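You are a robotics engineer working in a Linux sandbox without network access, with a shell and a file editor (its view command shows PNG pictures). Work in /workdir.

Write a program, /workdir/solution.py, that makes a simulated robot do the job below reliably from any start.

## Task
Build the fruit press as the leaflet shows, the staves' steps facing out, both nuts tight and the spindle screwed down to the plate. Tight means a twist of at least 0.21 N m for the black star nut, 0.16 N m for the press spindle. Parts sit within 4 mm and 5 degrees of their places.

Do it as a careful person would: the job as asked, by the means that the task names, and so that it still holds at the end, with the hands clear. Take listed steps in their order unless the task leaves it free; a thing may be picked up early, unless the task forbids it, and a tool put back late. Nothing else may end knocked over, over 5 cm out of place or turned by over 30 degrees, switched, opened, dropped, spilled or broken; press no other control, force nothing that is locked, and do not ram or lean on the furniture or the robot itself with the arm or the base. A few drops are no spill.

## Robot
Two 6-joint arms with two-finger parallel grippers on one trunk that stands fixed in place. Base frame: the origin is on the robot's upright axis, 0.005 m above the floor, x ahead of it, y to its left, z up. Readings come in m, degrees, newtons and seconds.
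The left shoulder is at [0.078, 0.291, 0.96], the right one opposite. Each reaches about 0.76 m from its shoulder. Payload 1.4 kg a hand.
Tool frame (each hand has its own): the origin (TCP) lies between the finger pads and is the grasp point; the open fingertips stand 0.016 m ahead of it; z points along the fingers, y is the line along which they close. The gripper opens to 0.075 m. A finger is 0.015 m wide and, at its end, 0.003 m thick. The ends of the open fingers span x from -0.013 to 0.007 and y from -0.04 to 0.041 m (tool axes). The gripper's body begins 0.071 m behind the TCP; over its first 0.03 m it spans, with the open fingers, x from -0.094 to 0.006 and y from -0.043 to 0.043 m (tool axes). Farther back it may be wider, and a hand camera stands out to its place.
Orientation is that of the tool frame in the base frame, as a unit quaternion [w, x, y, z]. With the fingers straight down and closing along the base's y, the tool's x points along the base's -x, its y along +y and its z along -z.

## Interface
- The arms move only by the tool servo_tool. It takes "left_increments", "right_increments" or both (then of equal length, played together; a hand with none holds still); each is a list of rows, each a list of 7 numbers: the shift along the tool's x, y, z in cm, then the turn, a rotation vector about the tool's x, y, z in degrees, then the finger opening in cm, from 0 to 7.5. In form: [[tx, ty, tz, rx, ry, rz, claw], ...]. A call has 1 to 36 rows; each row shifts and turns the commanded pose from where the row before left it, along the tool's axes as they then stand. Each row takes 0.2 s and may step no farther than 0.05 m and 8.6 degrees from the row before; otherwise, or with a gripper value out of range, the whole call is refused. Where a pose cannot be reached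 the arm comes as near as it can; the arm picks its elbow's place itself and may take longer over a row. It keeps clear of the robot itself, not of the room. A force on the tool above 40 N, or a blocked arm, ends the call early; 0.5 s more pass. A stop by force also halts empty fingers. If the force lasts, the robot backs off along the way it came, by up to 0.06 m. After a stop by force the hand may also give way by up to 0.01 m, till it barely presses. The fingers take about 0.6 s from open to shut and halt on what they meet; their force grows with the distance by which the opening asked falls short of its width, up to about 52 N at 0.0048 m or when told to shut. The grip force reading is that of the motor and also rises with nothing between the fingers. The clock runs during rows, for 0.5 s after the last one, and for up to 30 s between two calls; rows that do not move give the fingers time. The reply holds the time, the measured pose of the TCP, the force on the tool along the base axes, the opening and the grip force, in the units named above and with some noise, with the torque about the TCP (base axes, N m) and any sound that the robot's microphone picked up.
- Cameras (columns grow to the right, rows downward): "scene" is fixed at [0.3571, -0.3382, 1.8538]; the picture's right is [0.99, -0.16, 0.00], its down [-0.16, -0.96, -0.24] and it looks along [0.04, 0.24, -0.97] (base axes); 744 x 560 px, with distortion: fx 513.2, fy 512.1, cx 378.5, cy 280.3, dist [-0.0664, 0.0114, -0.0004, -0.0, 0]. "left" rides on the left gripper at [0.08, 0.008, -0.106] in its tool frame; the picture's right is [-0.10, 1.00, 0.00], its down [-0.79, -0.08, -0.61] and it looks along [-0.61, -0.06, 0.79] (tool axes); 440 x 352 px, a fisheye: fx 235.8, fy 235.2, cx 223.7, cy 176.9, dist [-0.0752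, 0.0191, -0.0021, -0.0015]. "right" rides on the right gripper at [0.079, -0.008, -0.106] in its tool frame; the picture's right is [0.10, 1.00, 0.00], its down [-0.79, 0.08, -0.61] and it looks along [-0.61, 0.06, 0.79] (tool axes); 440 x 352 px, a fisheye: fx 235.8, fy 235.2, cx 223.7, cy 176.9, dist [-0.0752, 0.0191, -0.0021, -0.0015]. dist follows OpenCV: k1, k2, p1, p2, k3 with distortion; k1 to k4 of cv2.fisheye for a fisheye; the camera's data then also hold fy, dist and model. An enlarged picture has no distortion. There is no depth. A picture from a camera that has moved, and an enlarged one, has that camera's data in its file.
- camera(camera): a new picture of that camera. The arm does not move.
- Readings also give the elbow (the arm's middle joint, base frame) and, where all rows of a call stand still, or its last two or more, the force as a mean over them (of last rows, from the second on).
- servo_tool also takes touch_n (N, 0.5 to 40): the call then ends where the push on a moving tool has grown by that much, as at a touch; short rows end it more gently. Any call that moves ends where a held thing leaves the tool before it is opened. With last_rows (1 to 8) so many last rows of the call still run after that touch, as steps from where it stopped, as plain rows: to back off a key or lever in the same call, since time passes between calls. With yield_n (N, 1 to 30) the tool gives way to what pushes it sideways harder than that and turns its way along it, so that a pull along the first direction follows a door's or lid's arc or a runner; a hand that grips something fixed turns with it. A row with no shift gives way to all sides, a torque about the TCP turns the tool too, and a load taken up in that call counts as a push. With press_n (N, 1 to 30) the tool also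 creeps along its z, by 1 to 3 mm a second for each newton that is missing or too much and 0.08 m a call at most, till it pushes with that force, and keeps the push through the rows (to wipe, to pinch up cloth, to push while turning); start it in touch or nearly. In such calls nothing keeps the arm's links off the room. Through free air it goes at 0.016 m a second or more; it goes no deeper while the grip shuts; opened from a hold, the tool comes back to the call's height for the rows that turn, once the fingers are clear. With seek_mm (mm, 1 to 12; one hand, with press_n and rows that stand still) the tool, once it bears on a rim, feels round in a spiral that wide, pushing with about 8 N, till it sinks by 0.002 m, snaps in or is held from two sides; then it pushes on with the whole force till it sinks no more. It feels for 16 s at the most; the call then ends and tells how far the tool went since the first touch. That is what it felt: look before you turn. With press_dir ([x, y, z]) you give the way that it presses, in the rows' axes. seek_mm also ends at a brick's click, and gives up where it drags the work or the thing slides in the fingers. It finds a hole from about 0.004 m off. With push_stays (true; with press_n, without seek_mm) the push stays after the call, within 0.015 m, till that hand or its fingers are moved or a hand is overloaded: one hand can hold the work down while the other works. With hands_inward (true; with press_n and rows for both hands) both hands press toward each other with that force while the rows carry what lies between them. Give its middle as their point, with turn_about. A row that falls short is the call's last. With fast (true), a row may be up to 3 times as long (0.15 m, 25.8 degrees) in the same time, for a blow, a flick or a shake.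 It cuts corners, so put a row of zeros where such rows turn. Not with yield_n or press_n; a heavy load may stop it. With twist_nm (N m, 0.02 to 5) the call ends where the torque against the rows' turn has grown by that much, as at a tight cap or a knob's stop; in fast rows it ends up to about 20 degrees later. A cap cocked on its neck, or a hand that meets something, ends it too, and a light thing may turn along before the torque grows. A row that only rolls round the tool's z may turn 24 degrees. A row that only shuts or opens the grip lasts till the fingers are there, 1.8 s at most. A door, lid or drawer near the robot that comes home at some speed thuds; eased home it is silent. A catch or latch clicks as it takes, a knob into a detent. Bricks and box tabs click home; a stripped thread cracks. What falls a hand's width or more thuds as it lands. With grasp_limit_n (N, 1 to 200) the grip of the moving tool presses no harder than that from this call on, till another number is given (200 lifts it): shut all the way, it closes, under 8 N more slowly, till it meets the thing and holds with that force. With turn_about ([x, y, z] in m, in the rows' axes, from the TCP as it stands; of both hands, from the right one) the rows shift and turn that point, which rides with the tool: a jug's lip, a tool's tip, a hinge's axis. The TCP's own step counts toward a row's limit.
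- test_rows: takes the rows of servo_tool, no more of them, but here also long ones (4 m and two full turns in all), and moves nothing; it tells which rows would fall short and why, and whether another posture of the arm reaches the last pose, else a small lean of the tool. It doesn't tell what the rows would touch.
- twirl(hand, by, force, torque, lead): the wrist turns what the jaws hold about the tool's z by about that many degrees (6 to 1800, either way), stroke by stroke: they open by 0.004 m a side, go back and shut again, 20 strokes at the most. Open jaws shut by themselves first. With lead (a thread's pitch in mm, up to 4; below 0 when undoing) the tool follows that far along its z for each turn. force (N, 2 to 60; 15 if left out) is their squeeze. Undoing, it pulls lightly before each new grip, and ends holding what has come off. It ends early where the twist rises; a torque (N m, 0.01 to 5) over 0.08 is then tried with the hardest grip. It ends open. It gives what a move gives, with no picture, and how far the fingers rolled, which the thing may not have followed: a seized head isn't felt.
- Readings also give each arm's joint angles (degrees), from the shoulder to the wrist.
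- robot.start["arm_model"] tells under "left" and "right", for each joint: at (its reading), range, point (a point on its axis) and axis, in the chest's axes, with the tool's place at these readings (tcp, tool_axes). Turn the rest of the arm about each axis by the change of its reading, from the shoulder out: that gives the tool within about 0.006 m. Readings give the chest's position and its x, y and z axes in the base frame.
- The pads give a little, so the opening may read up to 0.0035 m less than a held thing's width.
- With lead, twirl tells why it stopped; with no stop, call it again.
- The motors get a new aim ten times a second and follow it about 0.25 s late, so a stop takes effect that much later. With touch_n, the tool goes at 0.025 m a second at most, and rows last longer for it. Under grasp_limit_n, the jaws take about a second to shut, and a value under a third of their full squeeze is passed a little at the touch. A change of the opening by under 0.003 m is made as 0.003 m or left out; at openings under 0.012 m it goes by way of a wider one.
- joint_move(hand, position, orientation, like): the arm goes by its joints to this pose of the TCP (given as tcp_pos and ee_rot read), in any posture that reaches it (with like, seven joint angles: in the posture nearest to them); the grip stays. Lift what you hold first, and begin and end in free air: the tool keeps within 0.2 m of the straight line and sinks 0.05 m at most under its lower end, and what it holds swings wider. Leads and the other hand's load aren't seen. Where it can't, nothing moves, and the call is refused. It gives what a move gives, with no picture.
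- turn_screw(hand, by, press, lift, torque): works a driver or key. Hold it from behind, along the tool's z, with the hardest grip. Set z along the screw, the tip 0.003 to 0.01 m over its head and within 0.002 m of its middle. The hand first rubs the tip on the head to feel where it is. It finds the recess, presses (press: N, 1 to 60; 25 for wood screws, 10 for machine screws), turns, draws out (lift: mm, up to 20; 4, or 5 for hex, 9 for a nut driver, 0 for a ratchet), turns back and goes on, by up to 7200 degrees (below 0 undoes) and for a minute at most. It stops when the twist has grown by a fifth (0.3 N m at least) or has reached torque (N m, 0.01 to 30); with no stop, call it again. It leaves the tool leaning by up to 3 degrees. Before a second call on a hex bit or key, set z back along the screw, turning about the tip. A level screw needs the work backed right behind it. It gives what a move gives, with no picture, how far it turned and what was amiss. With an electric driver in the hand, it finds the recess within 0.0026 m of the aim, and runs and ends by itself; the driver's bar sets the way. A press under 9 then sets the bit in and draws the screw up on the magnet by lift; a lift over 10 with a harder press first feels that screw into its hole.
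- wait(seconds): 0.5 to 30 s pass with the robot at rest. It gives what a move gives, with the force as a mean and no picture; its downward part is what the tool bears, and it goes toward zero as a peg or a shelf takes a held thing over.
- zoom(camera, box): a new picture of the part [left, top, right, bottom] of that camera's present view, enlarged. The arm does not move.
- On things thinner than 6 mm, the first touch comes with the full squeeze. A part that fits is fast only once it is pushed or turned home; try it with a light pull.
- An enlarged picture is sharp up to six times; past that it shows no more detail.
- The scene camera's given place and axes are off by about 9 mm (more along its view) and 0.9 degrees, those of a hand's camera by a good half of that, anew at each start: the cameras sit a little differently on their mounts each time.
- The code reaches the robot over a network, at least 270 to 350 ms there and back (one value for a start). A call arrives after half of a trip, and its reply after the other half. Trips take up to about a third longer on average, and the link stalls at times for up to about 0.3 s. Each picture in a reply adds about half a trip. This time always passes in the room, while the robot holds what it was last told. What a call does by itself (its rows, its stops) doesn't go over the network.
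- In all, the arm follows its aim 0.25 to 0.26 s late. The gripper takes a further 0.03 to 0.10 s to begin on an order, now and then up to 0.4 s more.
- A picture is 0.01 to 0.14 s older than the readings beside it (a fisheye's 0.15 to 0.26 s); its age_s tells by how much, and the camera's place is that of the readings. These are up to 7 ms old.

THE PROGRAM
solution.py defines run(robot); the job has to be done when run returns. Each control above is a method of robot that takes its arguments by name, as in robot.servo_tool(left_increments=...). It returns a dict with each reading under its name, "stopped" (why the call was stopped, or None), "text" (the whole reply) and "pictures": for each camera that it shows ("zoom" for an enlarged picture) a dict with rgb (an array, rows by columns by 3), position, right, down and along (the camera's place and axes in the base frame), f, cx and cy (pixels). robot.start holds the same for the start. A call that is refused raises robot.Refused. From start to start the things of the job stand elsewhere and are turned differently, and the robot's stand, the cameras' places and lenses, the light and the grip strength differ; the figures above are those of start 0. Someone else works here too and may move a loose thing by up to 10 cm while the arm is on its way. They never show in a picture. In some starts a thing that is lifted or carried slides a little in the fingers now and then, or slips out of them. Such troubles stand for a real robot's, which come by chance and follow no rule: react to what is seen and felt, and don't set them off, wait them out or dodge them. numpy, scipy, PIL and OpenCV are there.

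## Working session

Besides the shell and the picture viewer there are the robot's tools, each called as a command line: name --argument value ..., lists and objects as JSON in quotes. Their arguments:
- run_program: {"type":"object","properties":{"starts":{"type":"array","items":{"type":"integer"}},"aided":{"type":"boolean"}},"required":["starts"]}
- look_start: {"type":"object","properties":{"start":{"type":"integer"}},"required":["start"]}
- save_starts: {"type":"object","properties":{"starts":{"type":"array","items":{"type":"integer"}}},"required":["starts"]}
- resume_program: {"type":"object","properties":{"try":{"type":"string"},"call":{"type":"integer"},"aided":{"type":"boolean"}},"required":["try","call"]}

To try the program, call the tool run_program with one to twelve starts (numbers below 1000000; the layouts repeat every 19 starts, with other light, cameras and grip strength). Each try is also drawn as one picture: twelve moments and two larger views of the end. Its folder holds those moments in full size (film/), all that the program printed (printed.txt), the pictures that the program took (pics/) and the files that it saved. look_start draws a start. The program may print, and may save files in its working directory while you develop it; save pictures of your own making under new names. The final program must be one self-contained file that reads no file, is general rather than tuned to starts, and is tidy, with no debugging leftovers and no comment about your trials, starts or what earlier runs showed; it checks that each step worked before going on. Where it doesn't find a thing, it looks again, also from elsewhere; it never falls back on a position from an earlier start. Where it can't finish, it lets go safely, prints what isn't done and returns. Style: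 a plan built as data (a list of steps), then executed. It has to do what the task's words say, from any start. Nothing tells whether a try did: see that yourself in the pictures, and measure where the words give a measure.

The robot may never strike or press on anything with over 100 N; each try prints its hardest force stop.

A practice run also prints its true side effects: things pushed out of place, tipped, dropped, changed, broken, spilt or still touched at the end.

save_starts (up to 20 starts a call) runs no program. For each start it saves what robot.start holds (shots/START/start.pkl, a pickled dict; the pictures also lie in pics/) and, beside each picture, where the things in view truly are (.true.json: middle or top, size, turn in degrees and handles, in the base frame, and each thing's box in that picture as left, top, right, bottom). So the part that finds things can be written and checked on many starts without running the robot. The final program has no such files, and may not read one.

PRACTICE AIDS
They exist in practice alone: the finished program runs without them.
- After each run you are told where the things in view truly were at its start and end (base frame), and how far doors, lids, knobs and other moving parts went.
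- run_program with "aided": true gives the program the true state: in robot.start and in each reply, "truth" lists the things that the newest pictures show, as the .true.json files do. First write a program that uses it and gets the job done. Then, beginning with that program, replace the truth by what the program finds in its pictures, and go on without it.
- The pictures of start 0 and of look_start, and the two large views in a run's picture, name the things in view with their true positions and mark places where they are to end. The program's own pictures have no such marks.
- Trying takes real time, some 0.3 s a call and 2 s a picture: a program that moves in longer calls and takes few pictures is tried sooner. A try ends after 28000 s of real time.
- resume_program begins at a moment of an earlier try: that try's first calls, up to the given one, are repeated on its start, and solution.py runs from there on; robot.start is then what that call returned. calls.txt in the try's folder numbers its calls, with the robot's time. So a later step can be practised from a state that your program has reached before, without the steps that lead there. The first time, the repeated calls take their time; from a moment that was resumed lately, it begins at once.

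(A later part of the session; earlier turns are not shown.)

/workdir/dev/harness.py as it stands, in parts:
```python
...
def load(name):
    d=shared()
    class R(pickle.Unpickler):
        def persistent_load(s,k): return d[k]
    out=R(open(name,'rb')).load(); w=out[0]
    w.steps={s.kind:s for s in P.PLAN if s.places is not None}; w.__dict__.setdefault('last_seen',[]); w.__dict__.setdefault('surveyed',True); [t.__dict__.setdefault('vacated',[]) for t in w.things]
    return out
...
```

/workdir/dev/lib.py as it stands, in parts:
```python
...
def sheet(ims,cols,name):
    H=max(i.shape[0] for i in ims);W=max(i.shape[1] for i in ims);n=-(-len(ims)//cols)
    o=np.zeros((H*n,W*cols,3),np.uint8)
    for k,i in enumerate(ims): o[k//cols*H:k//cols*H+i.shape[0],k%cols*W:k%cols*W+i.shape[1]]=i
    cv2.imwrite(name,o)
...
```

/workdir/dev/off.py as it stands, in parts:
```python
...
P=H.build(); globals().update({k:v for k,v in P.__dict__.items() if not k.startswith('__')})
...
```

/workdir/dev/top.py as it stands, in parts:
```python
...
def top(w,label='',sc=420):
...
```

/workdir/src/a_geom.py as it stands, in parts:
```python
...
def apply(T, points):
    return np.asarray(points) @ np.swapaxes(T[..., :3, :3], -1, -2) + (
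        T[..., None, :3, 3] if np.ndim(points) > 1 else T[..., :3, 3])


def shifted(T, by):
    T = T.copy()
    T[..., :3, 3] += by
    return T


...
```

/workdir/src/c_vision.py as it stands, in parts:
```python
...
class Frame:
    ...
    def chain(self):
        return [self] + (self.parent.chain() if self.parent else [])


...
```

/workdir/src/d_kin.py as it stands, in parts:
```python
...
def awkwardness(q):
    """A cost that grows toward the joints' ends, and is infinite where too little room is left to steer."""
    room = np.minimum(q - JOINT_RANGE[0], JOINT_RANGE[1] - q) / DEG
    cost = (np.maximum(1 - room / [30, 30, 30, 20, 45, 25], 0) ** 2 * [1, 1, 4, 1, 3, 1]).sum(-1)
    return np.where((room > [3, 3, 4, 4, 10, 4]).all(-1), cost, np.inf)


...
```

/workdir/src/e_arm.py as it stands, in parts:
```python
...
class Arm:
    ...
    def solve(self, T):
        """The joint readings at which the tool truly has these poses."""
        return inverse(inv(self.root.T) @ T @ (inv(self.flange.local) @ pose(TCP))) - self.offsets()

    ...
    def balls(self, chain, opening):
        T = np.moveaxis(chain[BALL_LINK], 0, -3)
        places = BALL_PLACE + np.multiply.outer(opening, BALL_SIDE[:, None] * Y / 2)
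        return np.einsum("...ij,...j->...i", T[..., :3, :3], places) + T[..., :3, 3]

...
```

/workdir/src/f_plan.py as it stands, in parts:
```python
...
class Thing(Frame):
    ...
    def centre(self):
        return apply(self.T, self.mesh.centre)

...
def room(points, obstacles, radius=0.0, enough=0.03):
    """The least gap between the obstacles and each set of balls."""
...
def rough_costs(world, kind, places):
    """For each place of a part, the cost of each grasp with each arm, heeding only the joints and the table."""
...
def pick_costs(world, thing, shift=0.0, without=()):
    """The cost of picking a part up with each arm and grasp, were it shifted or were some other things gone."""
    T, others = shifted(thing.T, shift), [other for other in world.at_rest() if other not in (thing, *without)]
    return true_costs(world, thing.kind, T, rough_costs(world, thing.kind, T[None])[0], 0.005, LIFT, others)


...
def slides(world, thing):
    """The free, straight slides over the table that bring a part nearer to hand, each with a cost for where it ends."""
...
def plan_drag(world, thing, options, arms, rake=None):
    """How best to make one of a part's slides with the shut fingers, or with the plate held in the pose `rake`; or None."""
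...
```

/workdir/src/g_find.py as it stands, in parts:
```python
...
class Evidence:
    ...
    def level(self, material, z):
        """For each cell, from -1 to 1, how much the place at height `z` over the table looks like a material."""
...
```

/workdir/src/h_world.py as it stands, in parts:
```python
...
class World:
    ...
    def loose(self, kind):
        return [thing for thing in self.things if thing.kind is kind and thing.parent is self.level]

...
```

View /workdir/v/a.png

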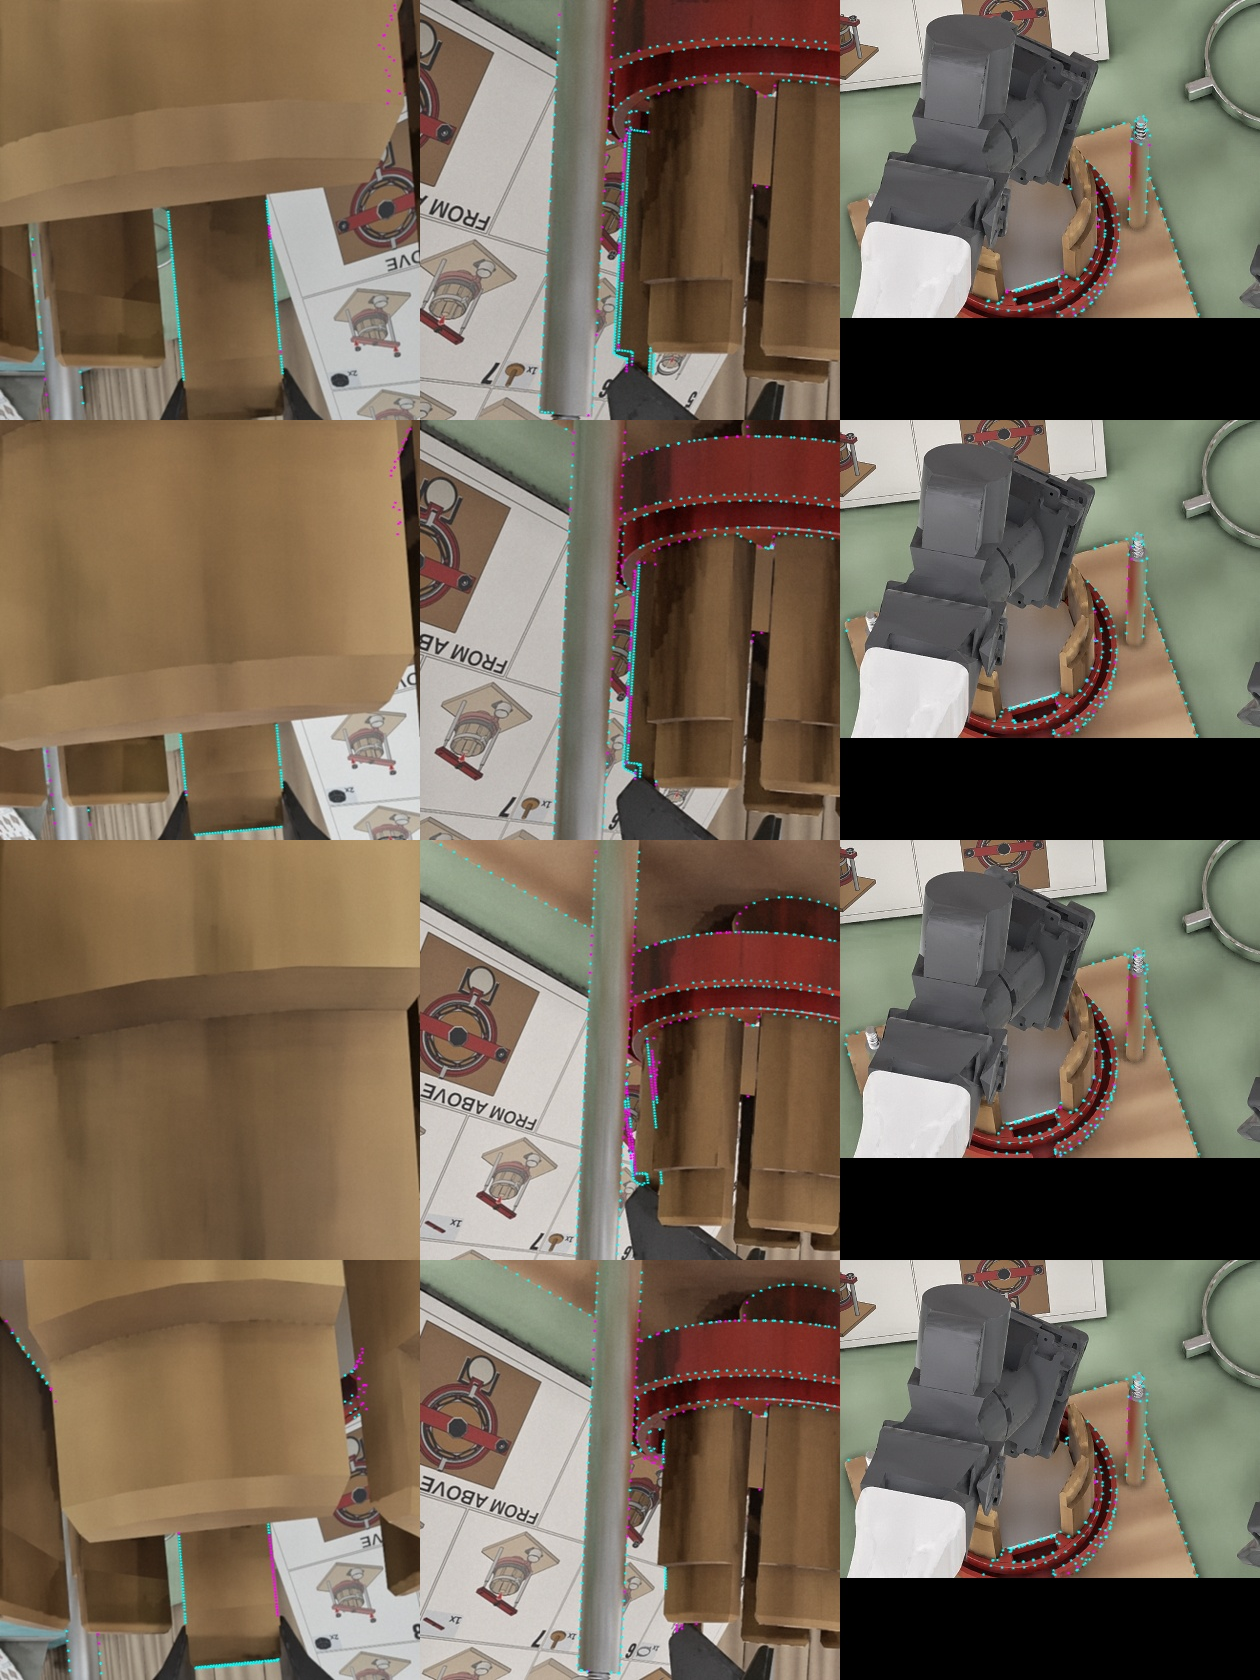

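```bash
cd /workdir; grep -a "^\[48[1-4] " runs/043_start1014/log.txt | grep fit; sed -n 1,110p src/c_vision.py; ./lr 043_start1018 916 1040 "settle\|base shift" | cut -c1-170; ls runs/043_start1018/ck; cat dev/off.py dev/top.py
```

```text
[481 721]    fit 3 (0.29, 114) (0.71, 311)
[481 721]    fit 3 (0.54, 88) (0.72, 309)
[484 721]    fit 3 (0.43, 81) (0.73, 335)
[484 721]    fit 3 (0.43, 81) (0.73, 333)
[484 721]    fit 3 (0.24, 11) (0.72, 347)


# ---------------------------------------------------------------- pictures and edge fitting

class Frame:
    """A pose that hangs on a parent frame (None: the robot's base frame); it may carry a mesh."""

    def __init__(self, local, parent=None, mesh=None):
        self.local, self.parent, self.mesh = local, parent, mesh

    @property
    def T(self):
        return self.local if self.parent is None else self.parent.T @ self.local

    def put(self, T, parent=None):
        self.parent, self.local = parent, T if parent is None else inv(parent.T) @ T

    def chain(self):
        return [self] + (self.parent.chain() if self.parent else [])


class Belief:
    """The joint covariance of the errors of some frames (shifts along and turns about their own axes)."""

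    def __init__(self):
        self.slots, self.P = {}, np.zeros((0, 0))

    def loosen(self, frame, mm, degrees, axes=None, keep=1.0):
        """Add doubt about a frame, given in its own axes or in those of the pose `axes`."""
        if frame not in self.slots:
            self.slots[frame] = slice(len(self.P), len(self.P) + 6)
            self.P = np.pad(self.P, (0, 6))
        slot = self.slots[frame]
        self.P[slot] *= keep
        self.P[:, slot] *= keep
        spread = np.r_[np.ones(3) * mm * MM, np.ones(3) * degrees * DEG]
        A = (np.eye(6) if axes is None else adjoint(inv(frame.T) @ axes)) * spread
        self.P[slot, slot] += A @ A.T
        return self

    def reset(self, frame, mm, degrees, axes=None):
        return self.loosen(frame, mm, degrees, axes, keep=0.0)

    def link(self, frame, other):
        """How the errors move `frame` against `other`, in the axes of `frame`."""
        A, back = np.zeros((6, len(self.P))), inv(frame.T)
        mine, theirs = set(frame.chain()), set(other.chain())
        for part in (mine ^ theirs) & self.slots.keys():
            A[:, self.slots[part]] = adjoint(back @ part.T) * (1 if part in mine else -1)
        return A

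    def doubt(self, frame, other, point=(0, 0, 0)):
        """The deviation (m) of a point of `frame` against `other`."""
        A = (adjoint(inv(pose(point))) @ self.link(frame, other))[:3]
        return np.sqrt(np.trace(A @ self.P @ A.T))

    def move(self, step):
        for frame, slot in self.slots.items():
            if step[slot].any():
                frame.local = frame.local @ pose(step[slot][:3], step[slot][3:])

    def draw(self, rng):
        spread, axes = np.linalg.eigh(self.P)
        return axes @ (np.sqrt(np.maximum(spread - 1e-12, 0)) * rng.normal(size=len(spread))) * (np.diag(self.P) > 0)

    def save(self):
        return self.P.copy(), [frame.local for frame in self.slots]

    def restore(self, saved):
        self.P = saved[0].copy()
        for frame, local in zip(self.slots, saved[1]):
            frame.local = local


SHADE = np.float32(1 / 8192)


def log_colours(rgb, gain=1, blur=0.7):
    """Brightness, red over green and green over blue, as logarithms counted in shades."""
    r, g, b = np.log(cv2.GaussianBlur(rgb * np.float32(gain), (0, 0), blur) / 150 + 0.08).transpose(2, 0, 1)
    return (np.dstack([(r + g + b) / 3, r - g, g - b]) / SHADE).astype(np.int16)


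def white_balance(pixels):
    """The channel gains that bring the commonest green among the pixels, the table's, to its usual value."""
    pixels = pixels[::len(pixels) // 1500 + 1].astype(np.float32)
    r, g, b = np.log(pixels + 12).T
    green = (2 * g - r - b > 0.14) & (r < g + 0.02) & (r > g - 0.3) & (b < g + 0.02) & (g > 4.2)
    if green.sum() < 20:
        return None
    tone = np.c_[g / 0.3, (r - g) / 0.03, (g - b) / 0.04][green]
    alike = np.abs(tone[:, None] - tone[::5]).max(2) < 1
    return np.float32([133, 152, 130]) / np.median(pixels[green][alike[:, alike.sum(0).argmax()]], 0)


def sample(image, uv):
    flat = uv.reshape(-1, 2).astype(np.float32)
    count = len(flat)
    flat = np.pad(flat, ((0, 256 - count % 256), (0, 0))).reshape(-1, 256, 2)
    out = cv2.remap(image, flat, None, cv2.INTER_LINEAR, borderMode=cv2.BORDER_REPLICATE)
    return out.reshape((-1,) + image.shape[2:])[:count].reshape(uv.shape[:-1] + image.shape[2:])


class View:
    """An enlarged (undistorted) picture and the frame of the camera that took it."""

    def __init__(self, picture, camera, gain):
        self.camera, self.blockers = camera, []
        self.rgb = picture["rgb"]  # DEV
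        self.f, self.middle = picture["f"], np.array([picture["cx"], picture["cy"]]) - 0.5
916 Setback with stave 8 in its pocket, step outward: the fingers did not close properly on the stave
916 TROUBLE stave 8 in its pocket, step outward the fingers did not close properly on the stave ['run:86', 'insert_stave:325', 'insert:315', 'fetch:18
928 CHECKPOINT step8 real 2012 cpu 235 MB 333 |1x 1 (0.77, 218)
928 drag left True 4.79 1.94 [-114.91 96.42 0. ] -10 72 75 17 32 [-17.5 72.7 62.46 -23.43 12.08 74.6 ]
928 drag left True 4.51 2.28 [-128.03 22.57 0. ] -30 78 75 40 0 [-10.61 85.22 42.73 -19.36 38.25 80.21]
928 drag left True 5.26 1.94 [-114.91 96.42 0. ] -30 72 75 26 32 [-12.18 78.27 48.08 -10.72 35.89 84.1 ]
928 drag left True 4.83 1.98 [-121.24 70. 0. ] -10 72 50 17 32 [-17.83 72.86 54.93 -15.97 11.64 49.49]
928 drag left True 4.81 2.21 [-122.16 44.46 0. ] 0 72 50 12 32 [-21.06 71.46 57.94 -17.93 -1.03 45.3 ]
928 drag left True 3.94 1.94 [-114.91 96.42 0. ] -30 78 75 40 0 [-17.72 77.9 56.62 -27.16 31.7 78.06]
928 drag left True 3.68 2.28 [-128.03 22.57 0. ] 0 66 -100 26 0 [-10.61 79.41 47.14 -8.5 8.85 -100.46]
928 drag left True 5.77 1.94 [-114.91 96.42 0. ] 20 60 -100 26 32 [-15.49 75.85 49.11 -0.3 -12.72 -112.19]
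928 drag left True 3.98 1.98 [-121.24 70. 0. ] -30 78 75 40 0 [-18.21 79.87 52.2 -24.79 31.16 77.89]
928 drag left True 3.93 2.28 [-128.03 22.57 0. ] 0 84 -75 26 0 [-9.7 88.47 41.27 -29.81 10.4 -78.08]
928 drag left True 4.79 1.94 [-114.91 96.42 0. ] -10 66 50 17 32 [-17. 72.25 51.24 -5.5 12.01 51.07]
928 drag left True 4.79 2.10 [-102.85 122.57 0. ] 10 66 -25 40 0 [-23.56 76.41 39.94 2.09 -11.99 -34.99]
928 drag left True 4.31 2.28 [-128.03 22.57 0. ] -30 78 75 40 0 [-10.37 82.86 47.36 -21.58 38.48 80.29]
928 drag left True 4.82 1.94 [-114.91 96.42 0. ] -30 78 75 17 32 [-11.71 74.49 63.82 -29.88 37.51 79.94]
928 drag left True 4.81 2.21 [-122.16 44.46 0. ] -10 66 75 12 32 [-19.48 68.45 61.66 -12.43 9.66 74.91]
928 drag left True 4.41 2.28 [-128.03 22.57 0. ] 0 84 -75 40 0 [-11.16 83.45 53.26 -36.81 8.95 -78.26]
928 plan plate 3.08 [(0), (34), (44)] right 434 lean 72 3
928 plan plate 3.08 [(0), (34), (44)] right 434 lean 72 3
940 gripped plate 434 26.0 24.8 0.00 |2x 1 (0.71, 232)
943 in hand [0.54 0.04 -0.03 0.14 0.13 -0.42] |1x 2 (0.81, 315)
956 plan plate 0.0 [(0), (8)] left 276 lean 36 2 |2x 2 (0.82, 447)
972 gripped plate 276 26.0 24.8 0.00 |2x 1 (0.83, 224)
975 in hand [0.12 -0.07 1.08 0.07 0.14 -0.05] |1x 2 (0.84, 373)
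975 drag left True 4.75 1.94 [-114.91 96.42 0. ] -30 66 75 40 0 [-18.72 79.65 37.24 3.55 28.86 84.49]
975 drag left True 4.10 2.10 [-102.85 122.57 0. ] -30 72 75 40 0 [-18.55 75.14 53.63 -14.98 30.32 81.31]
975 drag left True 3.66 2.28 [-128.03 22.57 0. ] 0 66 -100 26 0 [-10.66 78.61 47.92 -8.81 9.09 -100.45]
983 ways round [86, 43] |1x 2 (0.84, 323)
997 ways round [-59, -55] |10x 2 (0.13, 294)
997 Setback with stave 7 in its pocket, step outward: the stave is not where it was expected
997 TROUBLE stave 7 in its pocket, step outward the stave is not where it was expected ['run:86', 'insert_stave:325', 'insert:315', 'fetch:181', 'take
1033 searched [0.63 0.06 0.79] 2 [] |4x 1 (0.77, 218)
1033 CHECKPOINT search real 2330 cpu 318 MB 333
1039 CHECKPOINT step8 real 2339 cpu 319 MB 333
1039 Setback with stave 8 in its pocket, step outward: no hand can bring the stave to its place
1039 TROUBLE stave 8 in its pocket, step outward no hand can bring the stave to its place ['run:86', 'insert_stave:325', 'insert:315', 'fetch:181', 't
0093_136.1_survey.pkl
0100_136.1_step0.pkl
0144_218.7_step1.pkl
0342_603.0_step2.pkl
0403_708.8_step3.pkl
0455_804.7_step4.pkl
0537_951.2_step5.pkl
0621_1104.4_step6.pkl
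0707_1247.8_step7.pkl
0900_1545.8_step7.pkl
0928_1606.8_step8.pkl
1033_1846.5_search.pkl
1039_1846.5_step8.pkl
1060_1910.3_search.pkl
1066_1910.3_step8.pkl
1087_1973.7_search.pkl
1093_1973.7_step8.pkl
"""an ideal world for trying plans without the simulator"""
import sys;sys.path.append('/workdir/dev')
import harness as H, pickle, json, numpy as np, time
P=H.build(); globals().update({k:v for k,v in P.__dict__.items() if not k.startswith('__')})
def truth(s):
    T={}
    for c in ('scene','left','right'):
        for t in json.load(open(f'/workdir/shots/{s}/pics/000_{c}.true.json'))['things']: T[(t['name'],tuple(t['centre']))]=t
    return list(T.values())
class R0:
    Refused=KeyError
    def __init__(s,n): s.start=pickle.load(open(f'/workdir/shots/{n}/start.pkl','rb'))
def world(s):
    w=World(R0(s),PLAN);b=[t for t in truth(s) if 'base' in t['name']][0]
    w.level.local=yawed(b['yaw']*DEG,[*b['centre'][:2],b['foot_top_z'][0]])@pose([0,.03,0]);w.base=Thing(BASE,w.level.T,w.level)
    w.table=Thing(BENCH,pose([.66,0,w.level.T[2,3]]),w.level);w.things+=[w.base,w.table];return w
from off import *
import cv2
COL={UNKNOWN:(200,200,200),TABLE:(190,220,190),WOOD:(60,130,190),RED:(40,40,200),BLACK:(0,0,0),STEEL:(160,130,130),WHITE:(255,255,255),BRASS:(0,200,220),GREY:(110,100,100)}
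def top(w,label='',sc=420):
    im=np.full((int(1.3*sc),int(1.0*sc),3),235,np.uint8); px=lambda p:np.round(np.c_[p[:,0]*sc,(0.6-p[:,1])*sc]*16).astype(np.int32)
    tri=[]
    for t in w.things:
        p=apply(t.T,t.mesh.points)
        tri+=[(p[f,2].mean()-(t.kind is TRUNK)*.17*1-(t.kind is BENCH),p[f],m) for f,m in zip(t.mesh.faces,t.mesh.material)]
    for z,p,m in sorted(tri,key=lambda a:a[0]): cv2.fillConvexPoly(im,px(p),COL[m],cv2.LINE_AA,4)
    for a in w.arms:
        for r in (.01,.66,.75): cv2.circle(im,tuple(int(v) for v in px(a.root.T[None,:3,3])[0]),int(r*sc*16),(255,120,0),1,cv2.LINE_AA,4)
    cv2.putText(im,str(label),(5,20),0,.7,(0,0,255),2); return im
if __name__=='__main__':
    H.sheet([top(H.load(f'/workdir/dev/sv/w{s}.pkl')[0],s) for s in sys.argv[1:]],4,'/workdir/v/a.png')
```

```bash
cd /workdir/dev; cat > t.py <<'E'
from off import *
from top import top
ims=[]
for n in ('0144_218.7_step1','0928_1606.8_step8','1039_1846.5_step8'):
    w=H.load(f'/workdir/runs/043_start1018/ck/{n}.pkl')[0]; ims.append(top(w,n[:4],450)[20:480])
H.sheet(ims,3,'/workdir/v/a.png')
t=w.loose(STAVE)[0]; print(t.T, pick_costs(w,t).min(), pick_costs(w,t,without=[w.base]).min(), pick_costs(w,t,without=w.loose(RACK)).min())
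o=slides(w,t); print([(round(c,1),(s[:2]/MM).round()) for c,s in o])
P.LOG=print
print(plan_drag(w,t,o,w.arms))
E
python t.py; cd ..; ./lr 043_start1018 144 345 "settle" | cut -c1-120 | head -70
```

```text
[[-0.79  0.04 -0.61  0.66]
 [ 0.61  0.02 -0.79  0.1 ]
 [-0.02 -1.   -0.04  0.75]
 [ 0.    0.    0.    1.  ]] inf inf inf
[]
None
144 CHECKPOINT step1 real 301 cpu 27 MB 282
144 base shift [0. 0. 0.] 208.85 0
144 base shift [-37.77 18.37 -0. ] 177.68 3
144 base shift [-41.77 4.35 -0. ] 179.19 3
144 base shift [-40.74 -10.2 -0. ] 94.17 3
144 base shift [-34.8 -23.52 -0. ] 90.21 2
144 base shift [-24.65 -34. -0. ] 123.00 0
144 base shift [-62.95 30.62 -0. ] 88.7 3
144 base shift [-69.62 7.25 -0. ] 125.83 3
144 base shift [-67.9 -17. -0. ] 124.26 3
144 base shift [-57.99 -39.2 -0. ] 91.26 3
144 base shift [-41.09 -56.67 -0. ] 131.32 3
144 base shift [-89.92 43.75 -0. ] 84.27 3
144 base shift [-99.46 10.36 -0. ] 80.33 3
144 base shift [-97.01 -24.29 -0. ] 83.53 3
144 base shift [-82.85 -56. -0. ] 125.21 3
144 base shift [-58.7 -80.96 -0. ] 125.06 2
153 ways round [37] |1x 2 (0.78, 168)
158 gripped nut 150 27.7 26.7 0.00 |1x 1 (0.0, 0)
161 in hand [0.2 -0.24 -0.04 0. -1.21 -0.06] |1x 2 (0.79, 226)
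175 ways round [32] |2x 2 (0.85, 162)
182 ways round [77, 38] |1x 2 (0.83, 290)
188 gripped stave 27 8.5 7.4 0.00 |1x 1 (0.81, 226)
191 in hand [0.01 -0.08 -0.41 -0.1 0.08 0.05] |1x 2 (0.77, 267)
205 ways round [97, 38] |2x 2 (0.83, 349)
212 ways round [49] |1x 2 (0.8, 227)
221 gripped nut 11 27.7 26.7 0.00 |1x 1 (0.71, 163)
224 in hand [-0.86 -0.18 0.2 -0.13 0.86 0.04] |1x 2 (0.79, 182)
237 ways round [47] |2x 2 (0.84, 205)
256 pull 2 49.30 24.8 [-48.99 5.57 -0.69 0.2 -0.04 0.08] |2x 1 (0.74, 242)
257 pull 5 28.22 24.8 [-27.82 5.33 -1.75 -0.82 5.32 0.73]
258 pull 8 22.88 24.8 [-22.49 5.02 -2.09 -0.6 4.65 0.74]
259 pull 11 18.00 24.8 [-17.62 4.56 -2.12 -0.58 3.85 0.63]
260 pull 14 13.74 24.8 [-13.33 4.66 -1.99 -0.36 2.86 0.57]
261 pull 17 9.77 24.8 [-9.43 3.88 -2.15 -0.04 2.11 0.5 ]
262 pull 20 5.91 24.8 [-5.6 3.33 -1.78 0.17 1.36 0.4 ]
263 pull 23 2.51 24.8 [-2.24 2.77 -1.76 0.31 0.59 0.31]
280 pull 2 48.13 25.1 [-47.91 4.61 0.46 0.19 -0.35 -0.16] |3x 1 (0.77, 241)
281 pull 5 24.42 24.8 [-24.24 3.05 -0.22 -0.26 4.2 0.06]
282 pull 8 20.10 24.8 [-19.94 2.66 -0.36 -0.21 3.34 0.35]
283 pull 11 15.56 24.8 [-15.45 1.92 -0.29 -0.25 2.45 0.56]
284 pull 14 12.79 24.8 [-12.69 1.67 -0.49 -0.26 1.79 0.67]
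285 pull 17 8.59 24.8 [-8.58 0.63 -0.25 -0.28 1.29 0.73]
286 pull 20 1.3 24.8 [-1.44 -1.24 -0.28 -0.42 0.29 0.65]
291 plan stave 0.4 [(5), (9)] right 52 lean 60 4 |1x 2 (0.76, 439)
298 ways round [49, 40] |1x 2 (0.68, 178)
303 gripped stave 52 36.0 35.0 0.00 |1x 1 (0.71, 14)
306 in hand [-0.59 -0.03 0.52 0.31 0.07 -0.43] |1x 2 (0.75, 175)
310 watch inf [((1.31), (39))] 0.29 0.23
313 seen [-0.29 0.68 38.17 -0.04 0.77 -0.43] 0.42 |1x 3 (0.76, 556) (0.75, 533)
316 ways round [132, 90]
323 seen [0.27 0.89 21.48 0.13 0.31 -0.07] 0.35 |1x 3 (0.77, 503) (0.73, 529)
324 dipped [0.1 -0.53 11.58 -0.66 0.57 -0.08]
325 dipped [0.31 -0.74 6.87 -0.9 0.64 -0.13]
326 pushed 0 [0.15 1.38 0.22 0.32 -0.09 0.15]
329 seen [0.48 0.7 0.08 0.06 -0.07 -0.08] 0.49 |1x 3 (0.74, 440) (0.73, 541)
334 seen [0.79 0.61 0.11 0.03 0.03 -0.39] 0.48 |1x 3 (0.71, 456) (0.73, 539)
342 CHECKPOINT step2 real 687 cpu 58 MB 319 |1x 1 (0.81, 198)
342 base shift [0. 0. 0.] 63.42 0
342 base shift [-15.92 38.87 -0. ] 59.65 0
342 base shift [-28.25 31.08 -0. ] 59.09 0
342 base shift [-37.18 19.54 -0. ] 57.41 0
342 base shift [-41.62 5.65 -0. ] 56.99 0
342 base shift [-41.04 -8.93 -0. ] 57.02 0
342 base shift [-35.51 -22.42 -0. ] 60.53 0
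342 base shift [-25.7 -33.22 -0. ] 61.11 0
342 base shift [-61.96 32.57 -0. ] 58.50 0
342 base shift [-59.19 -37.37 -0. ] 63.91 1
342 base shift [-42.84 -55.36 -0. ] 67.46 1
342 base shift [-61.19 -79.09 -0. ] 70.26 2
```

View /workdir/v/a.png

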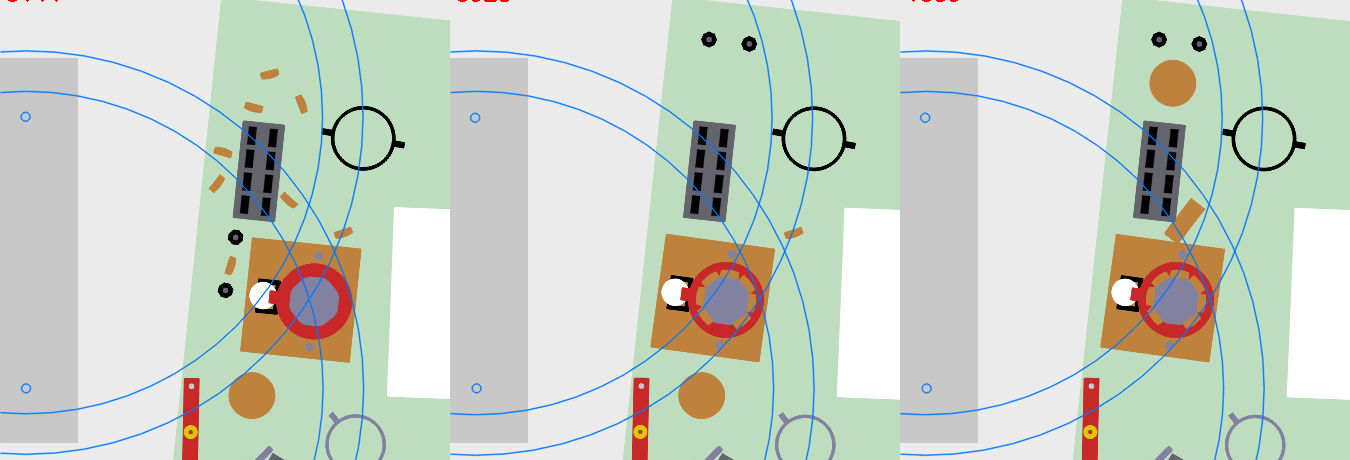

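```bash
cd /workdir/dev; cat > t.py <<'E'
from off import *
w=H.load(f'/workdir/runs/043_start1018/ck/1039_1846.5_step8.pkl')[0]
t=w.loose(STAVE)[0]; print((apply(t.T,t.mesh.points)[:,2].min()-w.level.T[2,3])/MM, (t.centre()-w.level.T[:3,3])/MM)
r=rough_costs(w,STAVE,t.T[None])[0]; print(np.isfinite(r).sum(1), r.min(1))
print(pick_costs(w,t,without=[o for o in w.things if o is not w.table]).min(1))
for k,a in enumerate(w.arms):
  for g in np.argsort(r[k])[:24]:
    if r[k,g]==np.inf: break
    T=t.T@STAVE.grasps[g]; q=a.solve(np.array([T,shifted(T,.04*Z)])); b=a.balls(a.chain(q),min(STAVE.widths[g]+.01,WIDE_OPEN))
    print(a.hand,g//len(LEANS),round(LEANS[g%len(LEANS)]/DEG),round(r[k,g],1),awkwardness(q).round(1),round(STAVE.widths[g]/MM),{o.kind.name:round(c*1e3,1) for o in w.things if (c:=float(room(b,[o],BALL_RADIUS).min()))<0.001})
E
python t.py; cat ../src/d_kin.py
```

```text
-3.309192268120542 [-66.21 178.95   4.19]
[20  7] [2.5  2.82]
[ 5. inf]
left 7 54 2.5 [0. 0.] 21 {'base': -29.1, 'table': -41.3}
left 7 60 2.5 [0. 0.] 21 {'base': -26.2, 'table': -37.5}
left 32 54 4.0 [0. 0.] 18 {'base': -26.9, 'table': -37.5}
left 32 72 4.0 [0. 0.] 18 {'base': -21.2, 'table': -26.2, 'rack': -9.7}
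left 32 78 4.0 [0. 0.] 18 {'base': -20.0, 'table': -22.6, 'rack': -18.0}
left 31 60 4.0 [0. 0.] 18 {'base': -24.7, 'table': -24.1}
left 32 66 4.0 [0. 0.] 18 {'base': -24.9, 'table': -29.8, 'rack': -1.0}
left 32 60 4.0 [0. 0.] 18 {'base': -25.3, 'table': -33.6}
left 31 72 4.0 [0. 0.] 18 {'base': -26.9, 'table': -13.2, 'rack': -8.8}
left 31 54 4.0 [0. 0.] 18 {'base': -26.2, 'table': -29.7}
left 31 66 4.0 [0. 0.] 18 {'base': -26.9, 'table': -18.6, 'rack': -0.1}
left 32 84 4.0 [0. 0.] 18 {'base': -20.8, 'table': -19.3, 'rack': -21.5}
left 31 78 4.0 [0. 0.] 18 {'base': -22.0, 'table': -8.0, 'rack': -17.8}
left 31 84 4.0 [0. 0.] 18 {'base': -17.2, 'table': -8.0, 'rack': -22.8}
left 32 48 4.0 [0. 0.] 18 {'base': -29.0, 'table': -41.3, 'cup': -0.3}
left 31 48 4.0 [0. 0.] 18 {'base': -23.3, 'table': -35.4, 'cup': -0.5}
left 31 42 4.1 [0.1 0.1] 18 {'base': -26.5, 'table': -41.1, 'cup': -1.5}
left 31 36 4.3 [0.3 0.3] 18 {'base': -29.4, 'table': -46.7, 'stave': -8.5, 'cup': -14.6}
left 75 42 5.0 [0. 0.] 60 {'base': -1.6, 'table': 0.3, 'rack': -2.4}
left 75 36 6.2 [1.2 2.1] 60 {'base': -0.7, 'table': 0.4, 'rack': -0.3}
right 7 54 2.8 [0.3 0.3] 21 {'base': -29.1, 'table': -41.3}
right 7 60 3.0 [0.5 0.5] 21 {'base': -26.2, 'table': -37.5}
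right 32 48 4.3 [0.3 0.2] 18 {'base': -29.0, 'table': -41.3, 'cup': -0.3}
right 32 54 4.4 [0.4 0.4] 18 {'base': -26.9, 'table': -37.5}
right 32 60 4.5 [0.5 0.5] 18 {'base': -25.3, 'table': -33.6}
right 31 36 4.6 [0.6 0.6] 18 {'base': -29.4, 'table': -46.7, 'stave': -8.5, 'cup': -13.0}
right 31 42 4.7 [0.7 0.7] 18 {'base': -26.5, 'table': -41.1, 'cup': -1.4}


# ---------------------------------------------------------------- kinematics, in the frame of an arm's shoulder

SHOULDER = {"left": np.array([0.06, 0.3, 0.957]), "right": np.array([0.06, -0.3, 0.957])}
READING_ROOT = {hand: pose([*place[:2], 0.96]) for hand, place in SHOULDER.items()}
MIRROR = {"left": np.array([-1, 1, 1, 1, -1, -1]), "right": np.ones(6)}
READING_ZERO = np.array([0, 0, 0, 0, 90, 0]) * DEG
JOINT_RANGE = np.array([[-140, -85, 20, -89, -89, -119], [140, 115, 172, 89, 89, 119]]) * DEG
OFFSET, UPPER, FORE, FORE_BEND, WRIST = 0.02, 0.264, 0.25225, 13.76 * DEG, 0.074
TCP = np.array([0.044, 0, 0.1663])
JOINT_AXES = (2, 1, 1, 1, 0, 2)
JOINT_PLACES = np.array([0 * Z, OFFSET * X, UPPER * Z, FORE * rot(-FORE_BEND * Y)[:, 2], WRIST * Z, 0 * Z])


def links(q):
    """The poses of the six links and of the tool."""
    T, out = np.eye(4), []
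    for axis, place, angle in zip(JOINT_AXES, JOINT_PLACES, np.moveaxis(q, -1, 0)):
        T = T @ poses(place, axis_turn(axis, angle))
        out.append(T)
    return np.array(out + [T @ pose(TCP)])


def forward(q):
    return links(q)[-1]


def jacobian(chain, point):
    """How a point that rides on the tool shifts and turns with each joint."""
    axes = chain[range(6), :3, JOINT_AXES]
    return np.c_[np.cross(axes, point - chain[:6, :3, 3]), axes].T


def inverse(T):
    """Joint angles for tool poses; a pose out of reach gives an elbow at the end of its range."""
    R = T[..., :3, :3]
    centre = T[..., :3, 3] - R @ TCP
    yaw = bearing(centre)
    R = axis_turn(2, -yaw) @ R
    total = np.arctan2(R[..., 0, 2], R[..., 2, 2]) % (2 * np.pi)
    swing = -np.arcsin(np.clip(R[..., 1, 2], -1, 1))
    roll = np.arctan2(R[..., 1, 0], R[..., 1, 1])
    out = norm(centre[..., :2], axis=-1) - OFFSET - WRIST * np.sin(total)
    up = centre[..., 2] - WRIST * np.cos(total)
    bend = np.arccos(np.clip((out ** 2 + up ** 2 - UPPER ** 2 - FORE ** 2) / (2 * UPPER * FORE), -1, np.cos(JOINT_RANGE[0, 2] - FORE_BEND)))
    shoulder = np.arctan2(out, up) - np.arctan2(FORE * np.sin(bend), UPPER + FORE * np.cos(bend))
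    elbow = bend + FORE_BEND
    return np.stack([yaw, shoulder, elbow, total - shoulder - elbow, swing, roll], -1)


def in_range(q):
    return ((q > JOINT_RANGE[0] + DEG) & (q < JOINT_RANGE[1] - DEG)).all()


def awkwardness(q):
    """A cost that grows toward the joints' ends, and is infinite where too little room is left to steer."""
    room = np.minimum(q - JOINT_RANGE[0], JOINT_RANGE[1] - q) / DEG
    cost = (np.maximum(1 - room / [30, 30, 30, 20, 45, 25], 0) ** 2 * [1, 1, 4, 1, 3, 1]).sum(-1)
    return np.where((room > [3, 3, 4, 4, 10, 4]).all(-1), cost, np.inf)


def weight_torque(q):
    chain = links(q)
    masses = ((1, 1.3, JOINT_PLACES[2] / 2), (2, 1.0, JOINT_PLACES[3] / 2), (3, 0.45, JOINT_PLACES[4] / 2),
              (5, 1.15, (0.007, 0, 0.066)))
    return sum(-9.81 * mass * jacobian(chain, apply(chain[k], at))[2] * (np.arange(6) <= k) for k, mass, at in masses)


def read_pose(reading, hand):
    w, x, y, z = reading[hand + "_ee_rot"]
    return pose(reading[hand + "_tcp_pos"], Rotation.from_quat([x, y, z, w]).as_matrix())


def read_joints(reading, hand):
    """The motors' angles, sharpened with the finer readings of the tool's and the elbow's places."""
    q = (np.delete(reading[hand + "_joint angles"], 2) * DEG - READING_ZERO) * MIRROR[hand]
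    chain, T = READING_ROOT[hand] @ links(q), read_pose(reading, hand)
    tool, elbow = chain[6, :3, 3], chain[2, :3, 3]
    J = np.vstack([jacobian(chain, tool), jacobian(chain, elbow)[:3] * (np.arange(6) < 2), np.eye(6)])
    miss = np.r_[T[:3, 3] - tool, rotvec(T[:3, :3] @ chain[6, :3, :3].T), reading[hand + "_elbow"] - elbow, np.zeros(6)]
    weight = 1 / np.repeat([0.1, 0.9, 0.3, 0.6, 0.6], 3)
    return q + np.linalg.lstsq(J * weight[:, None], miss * weight, rcond=None)[0]
```

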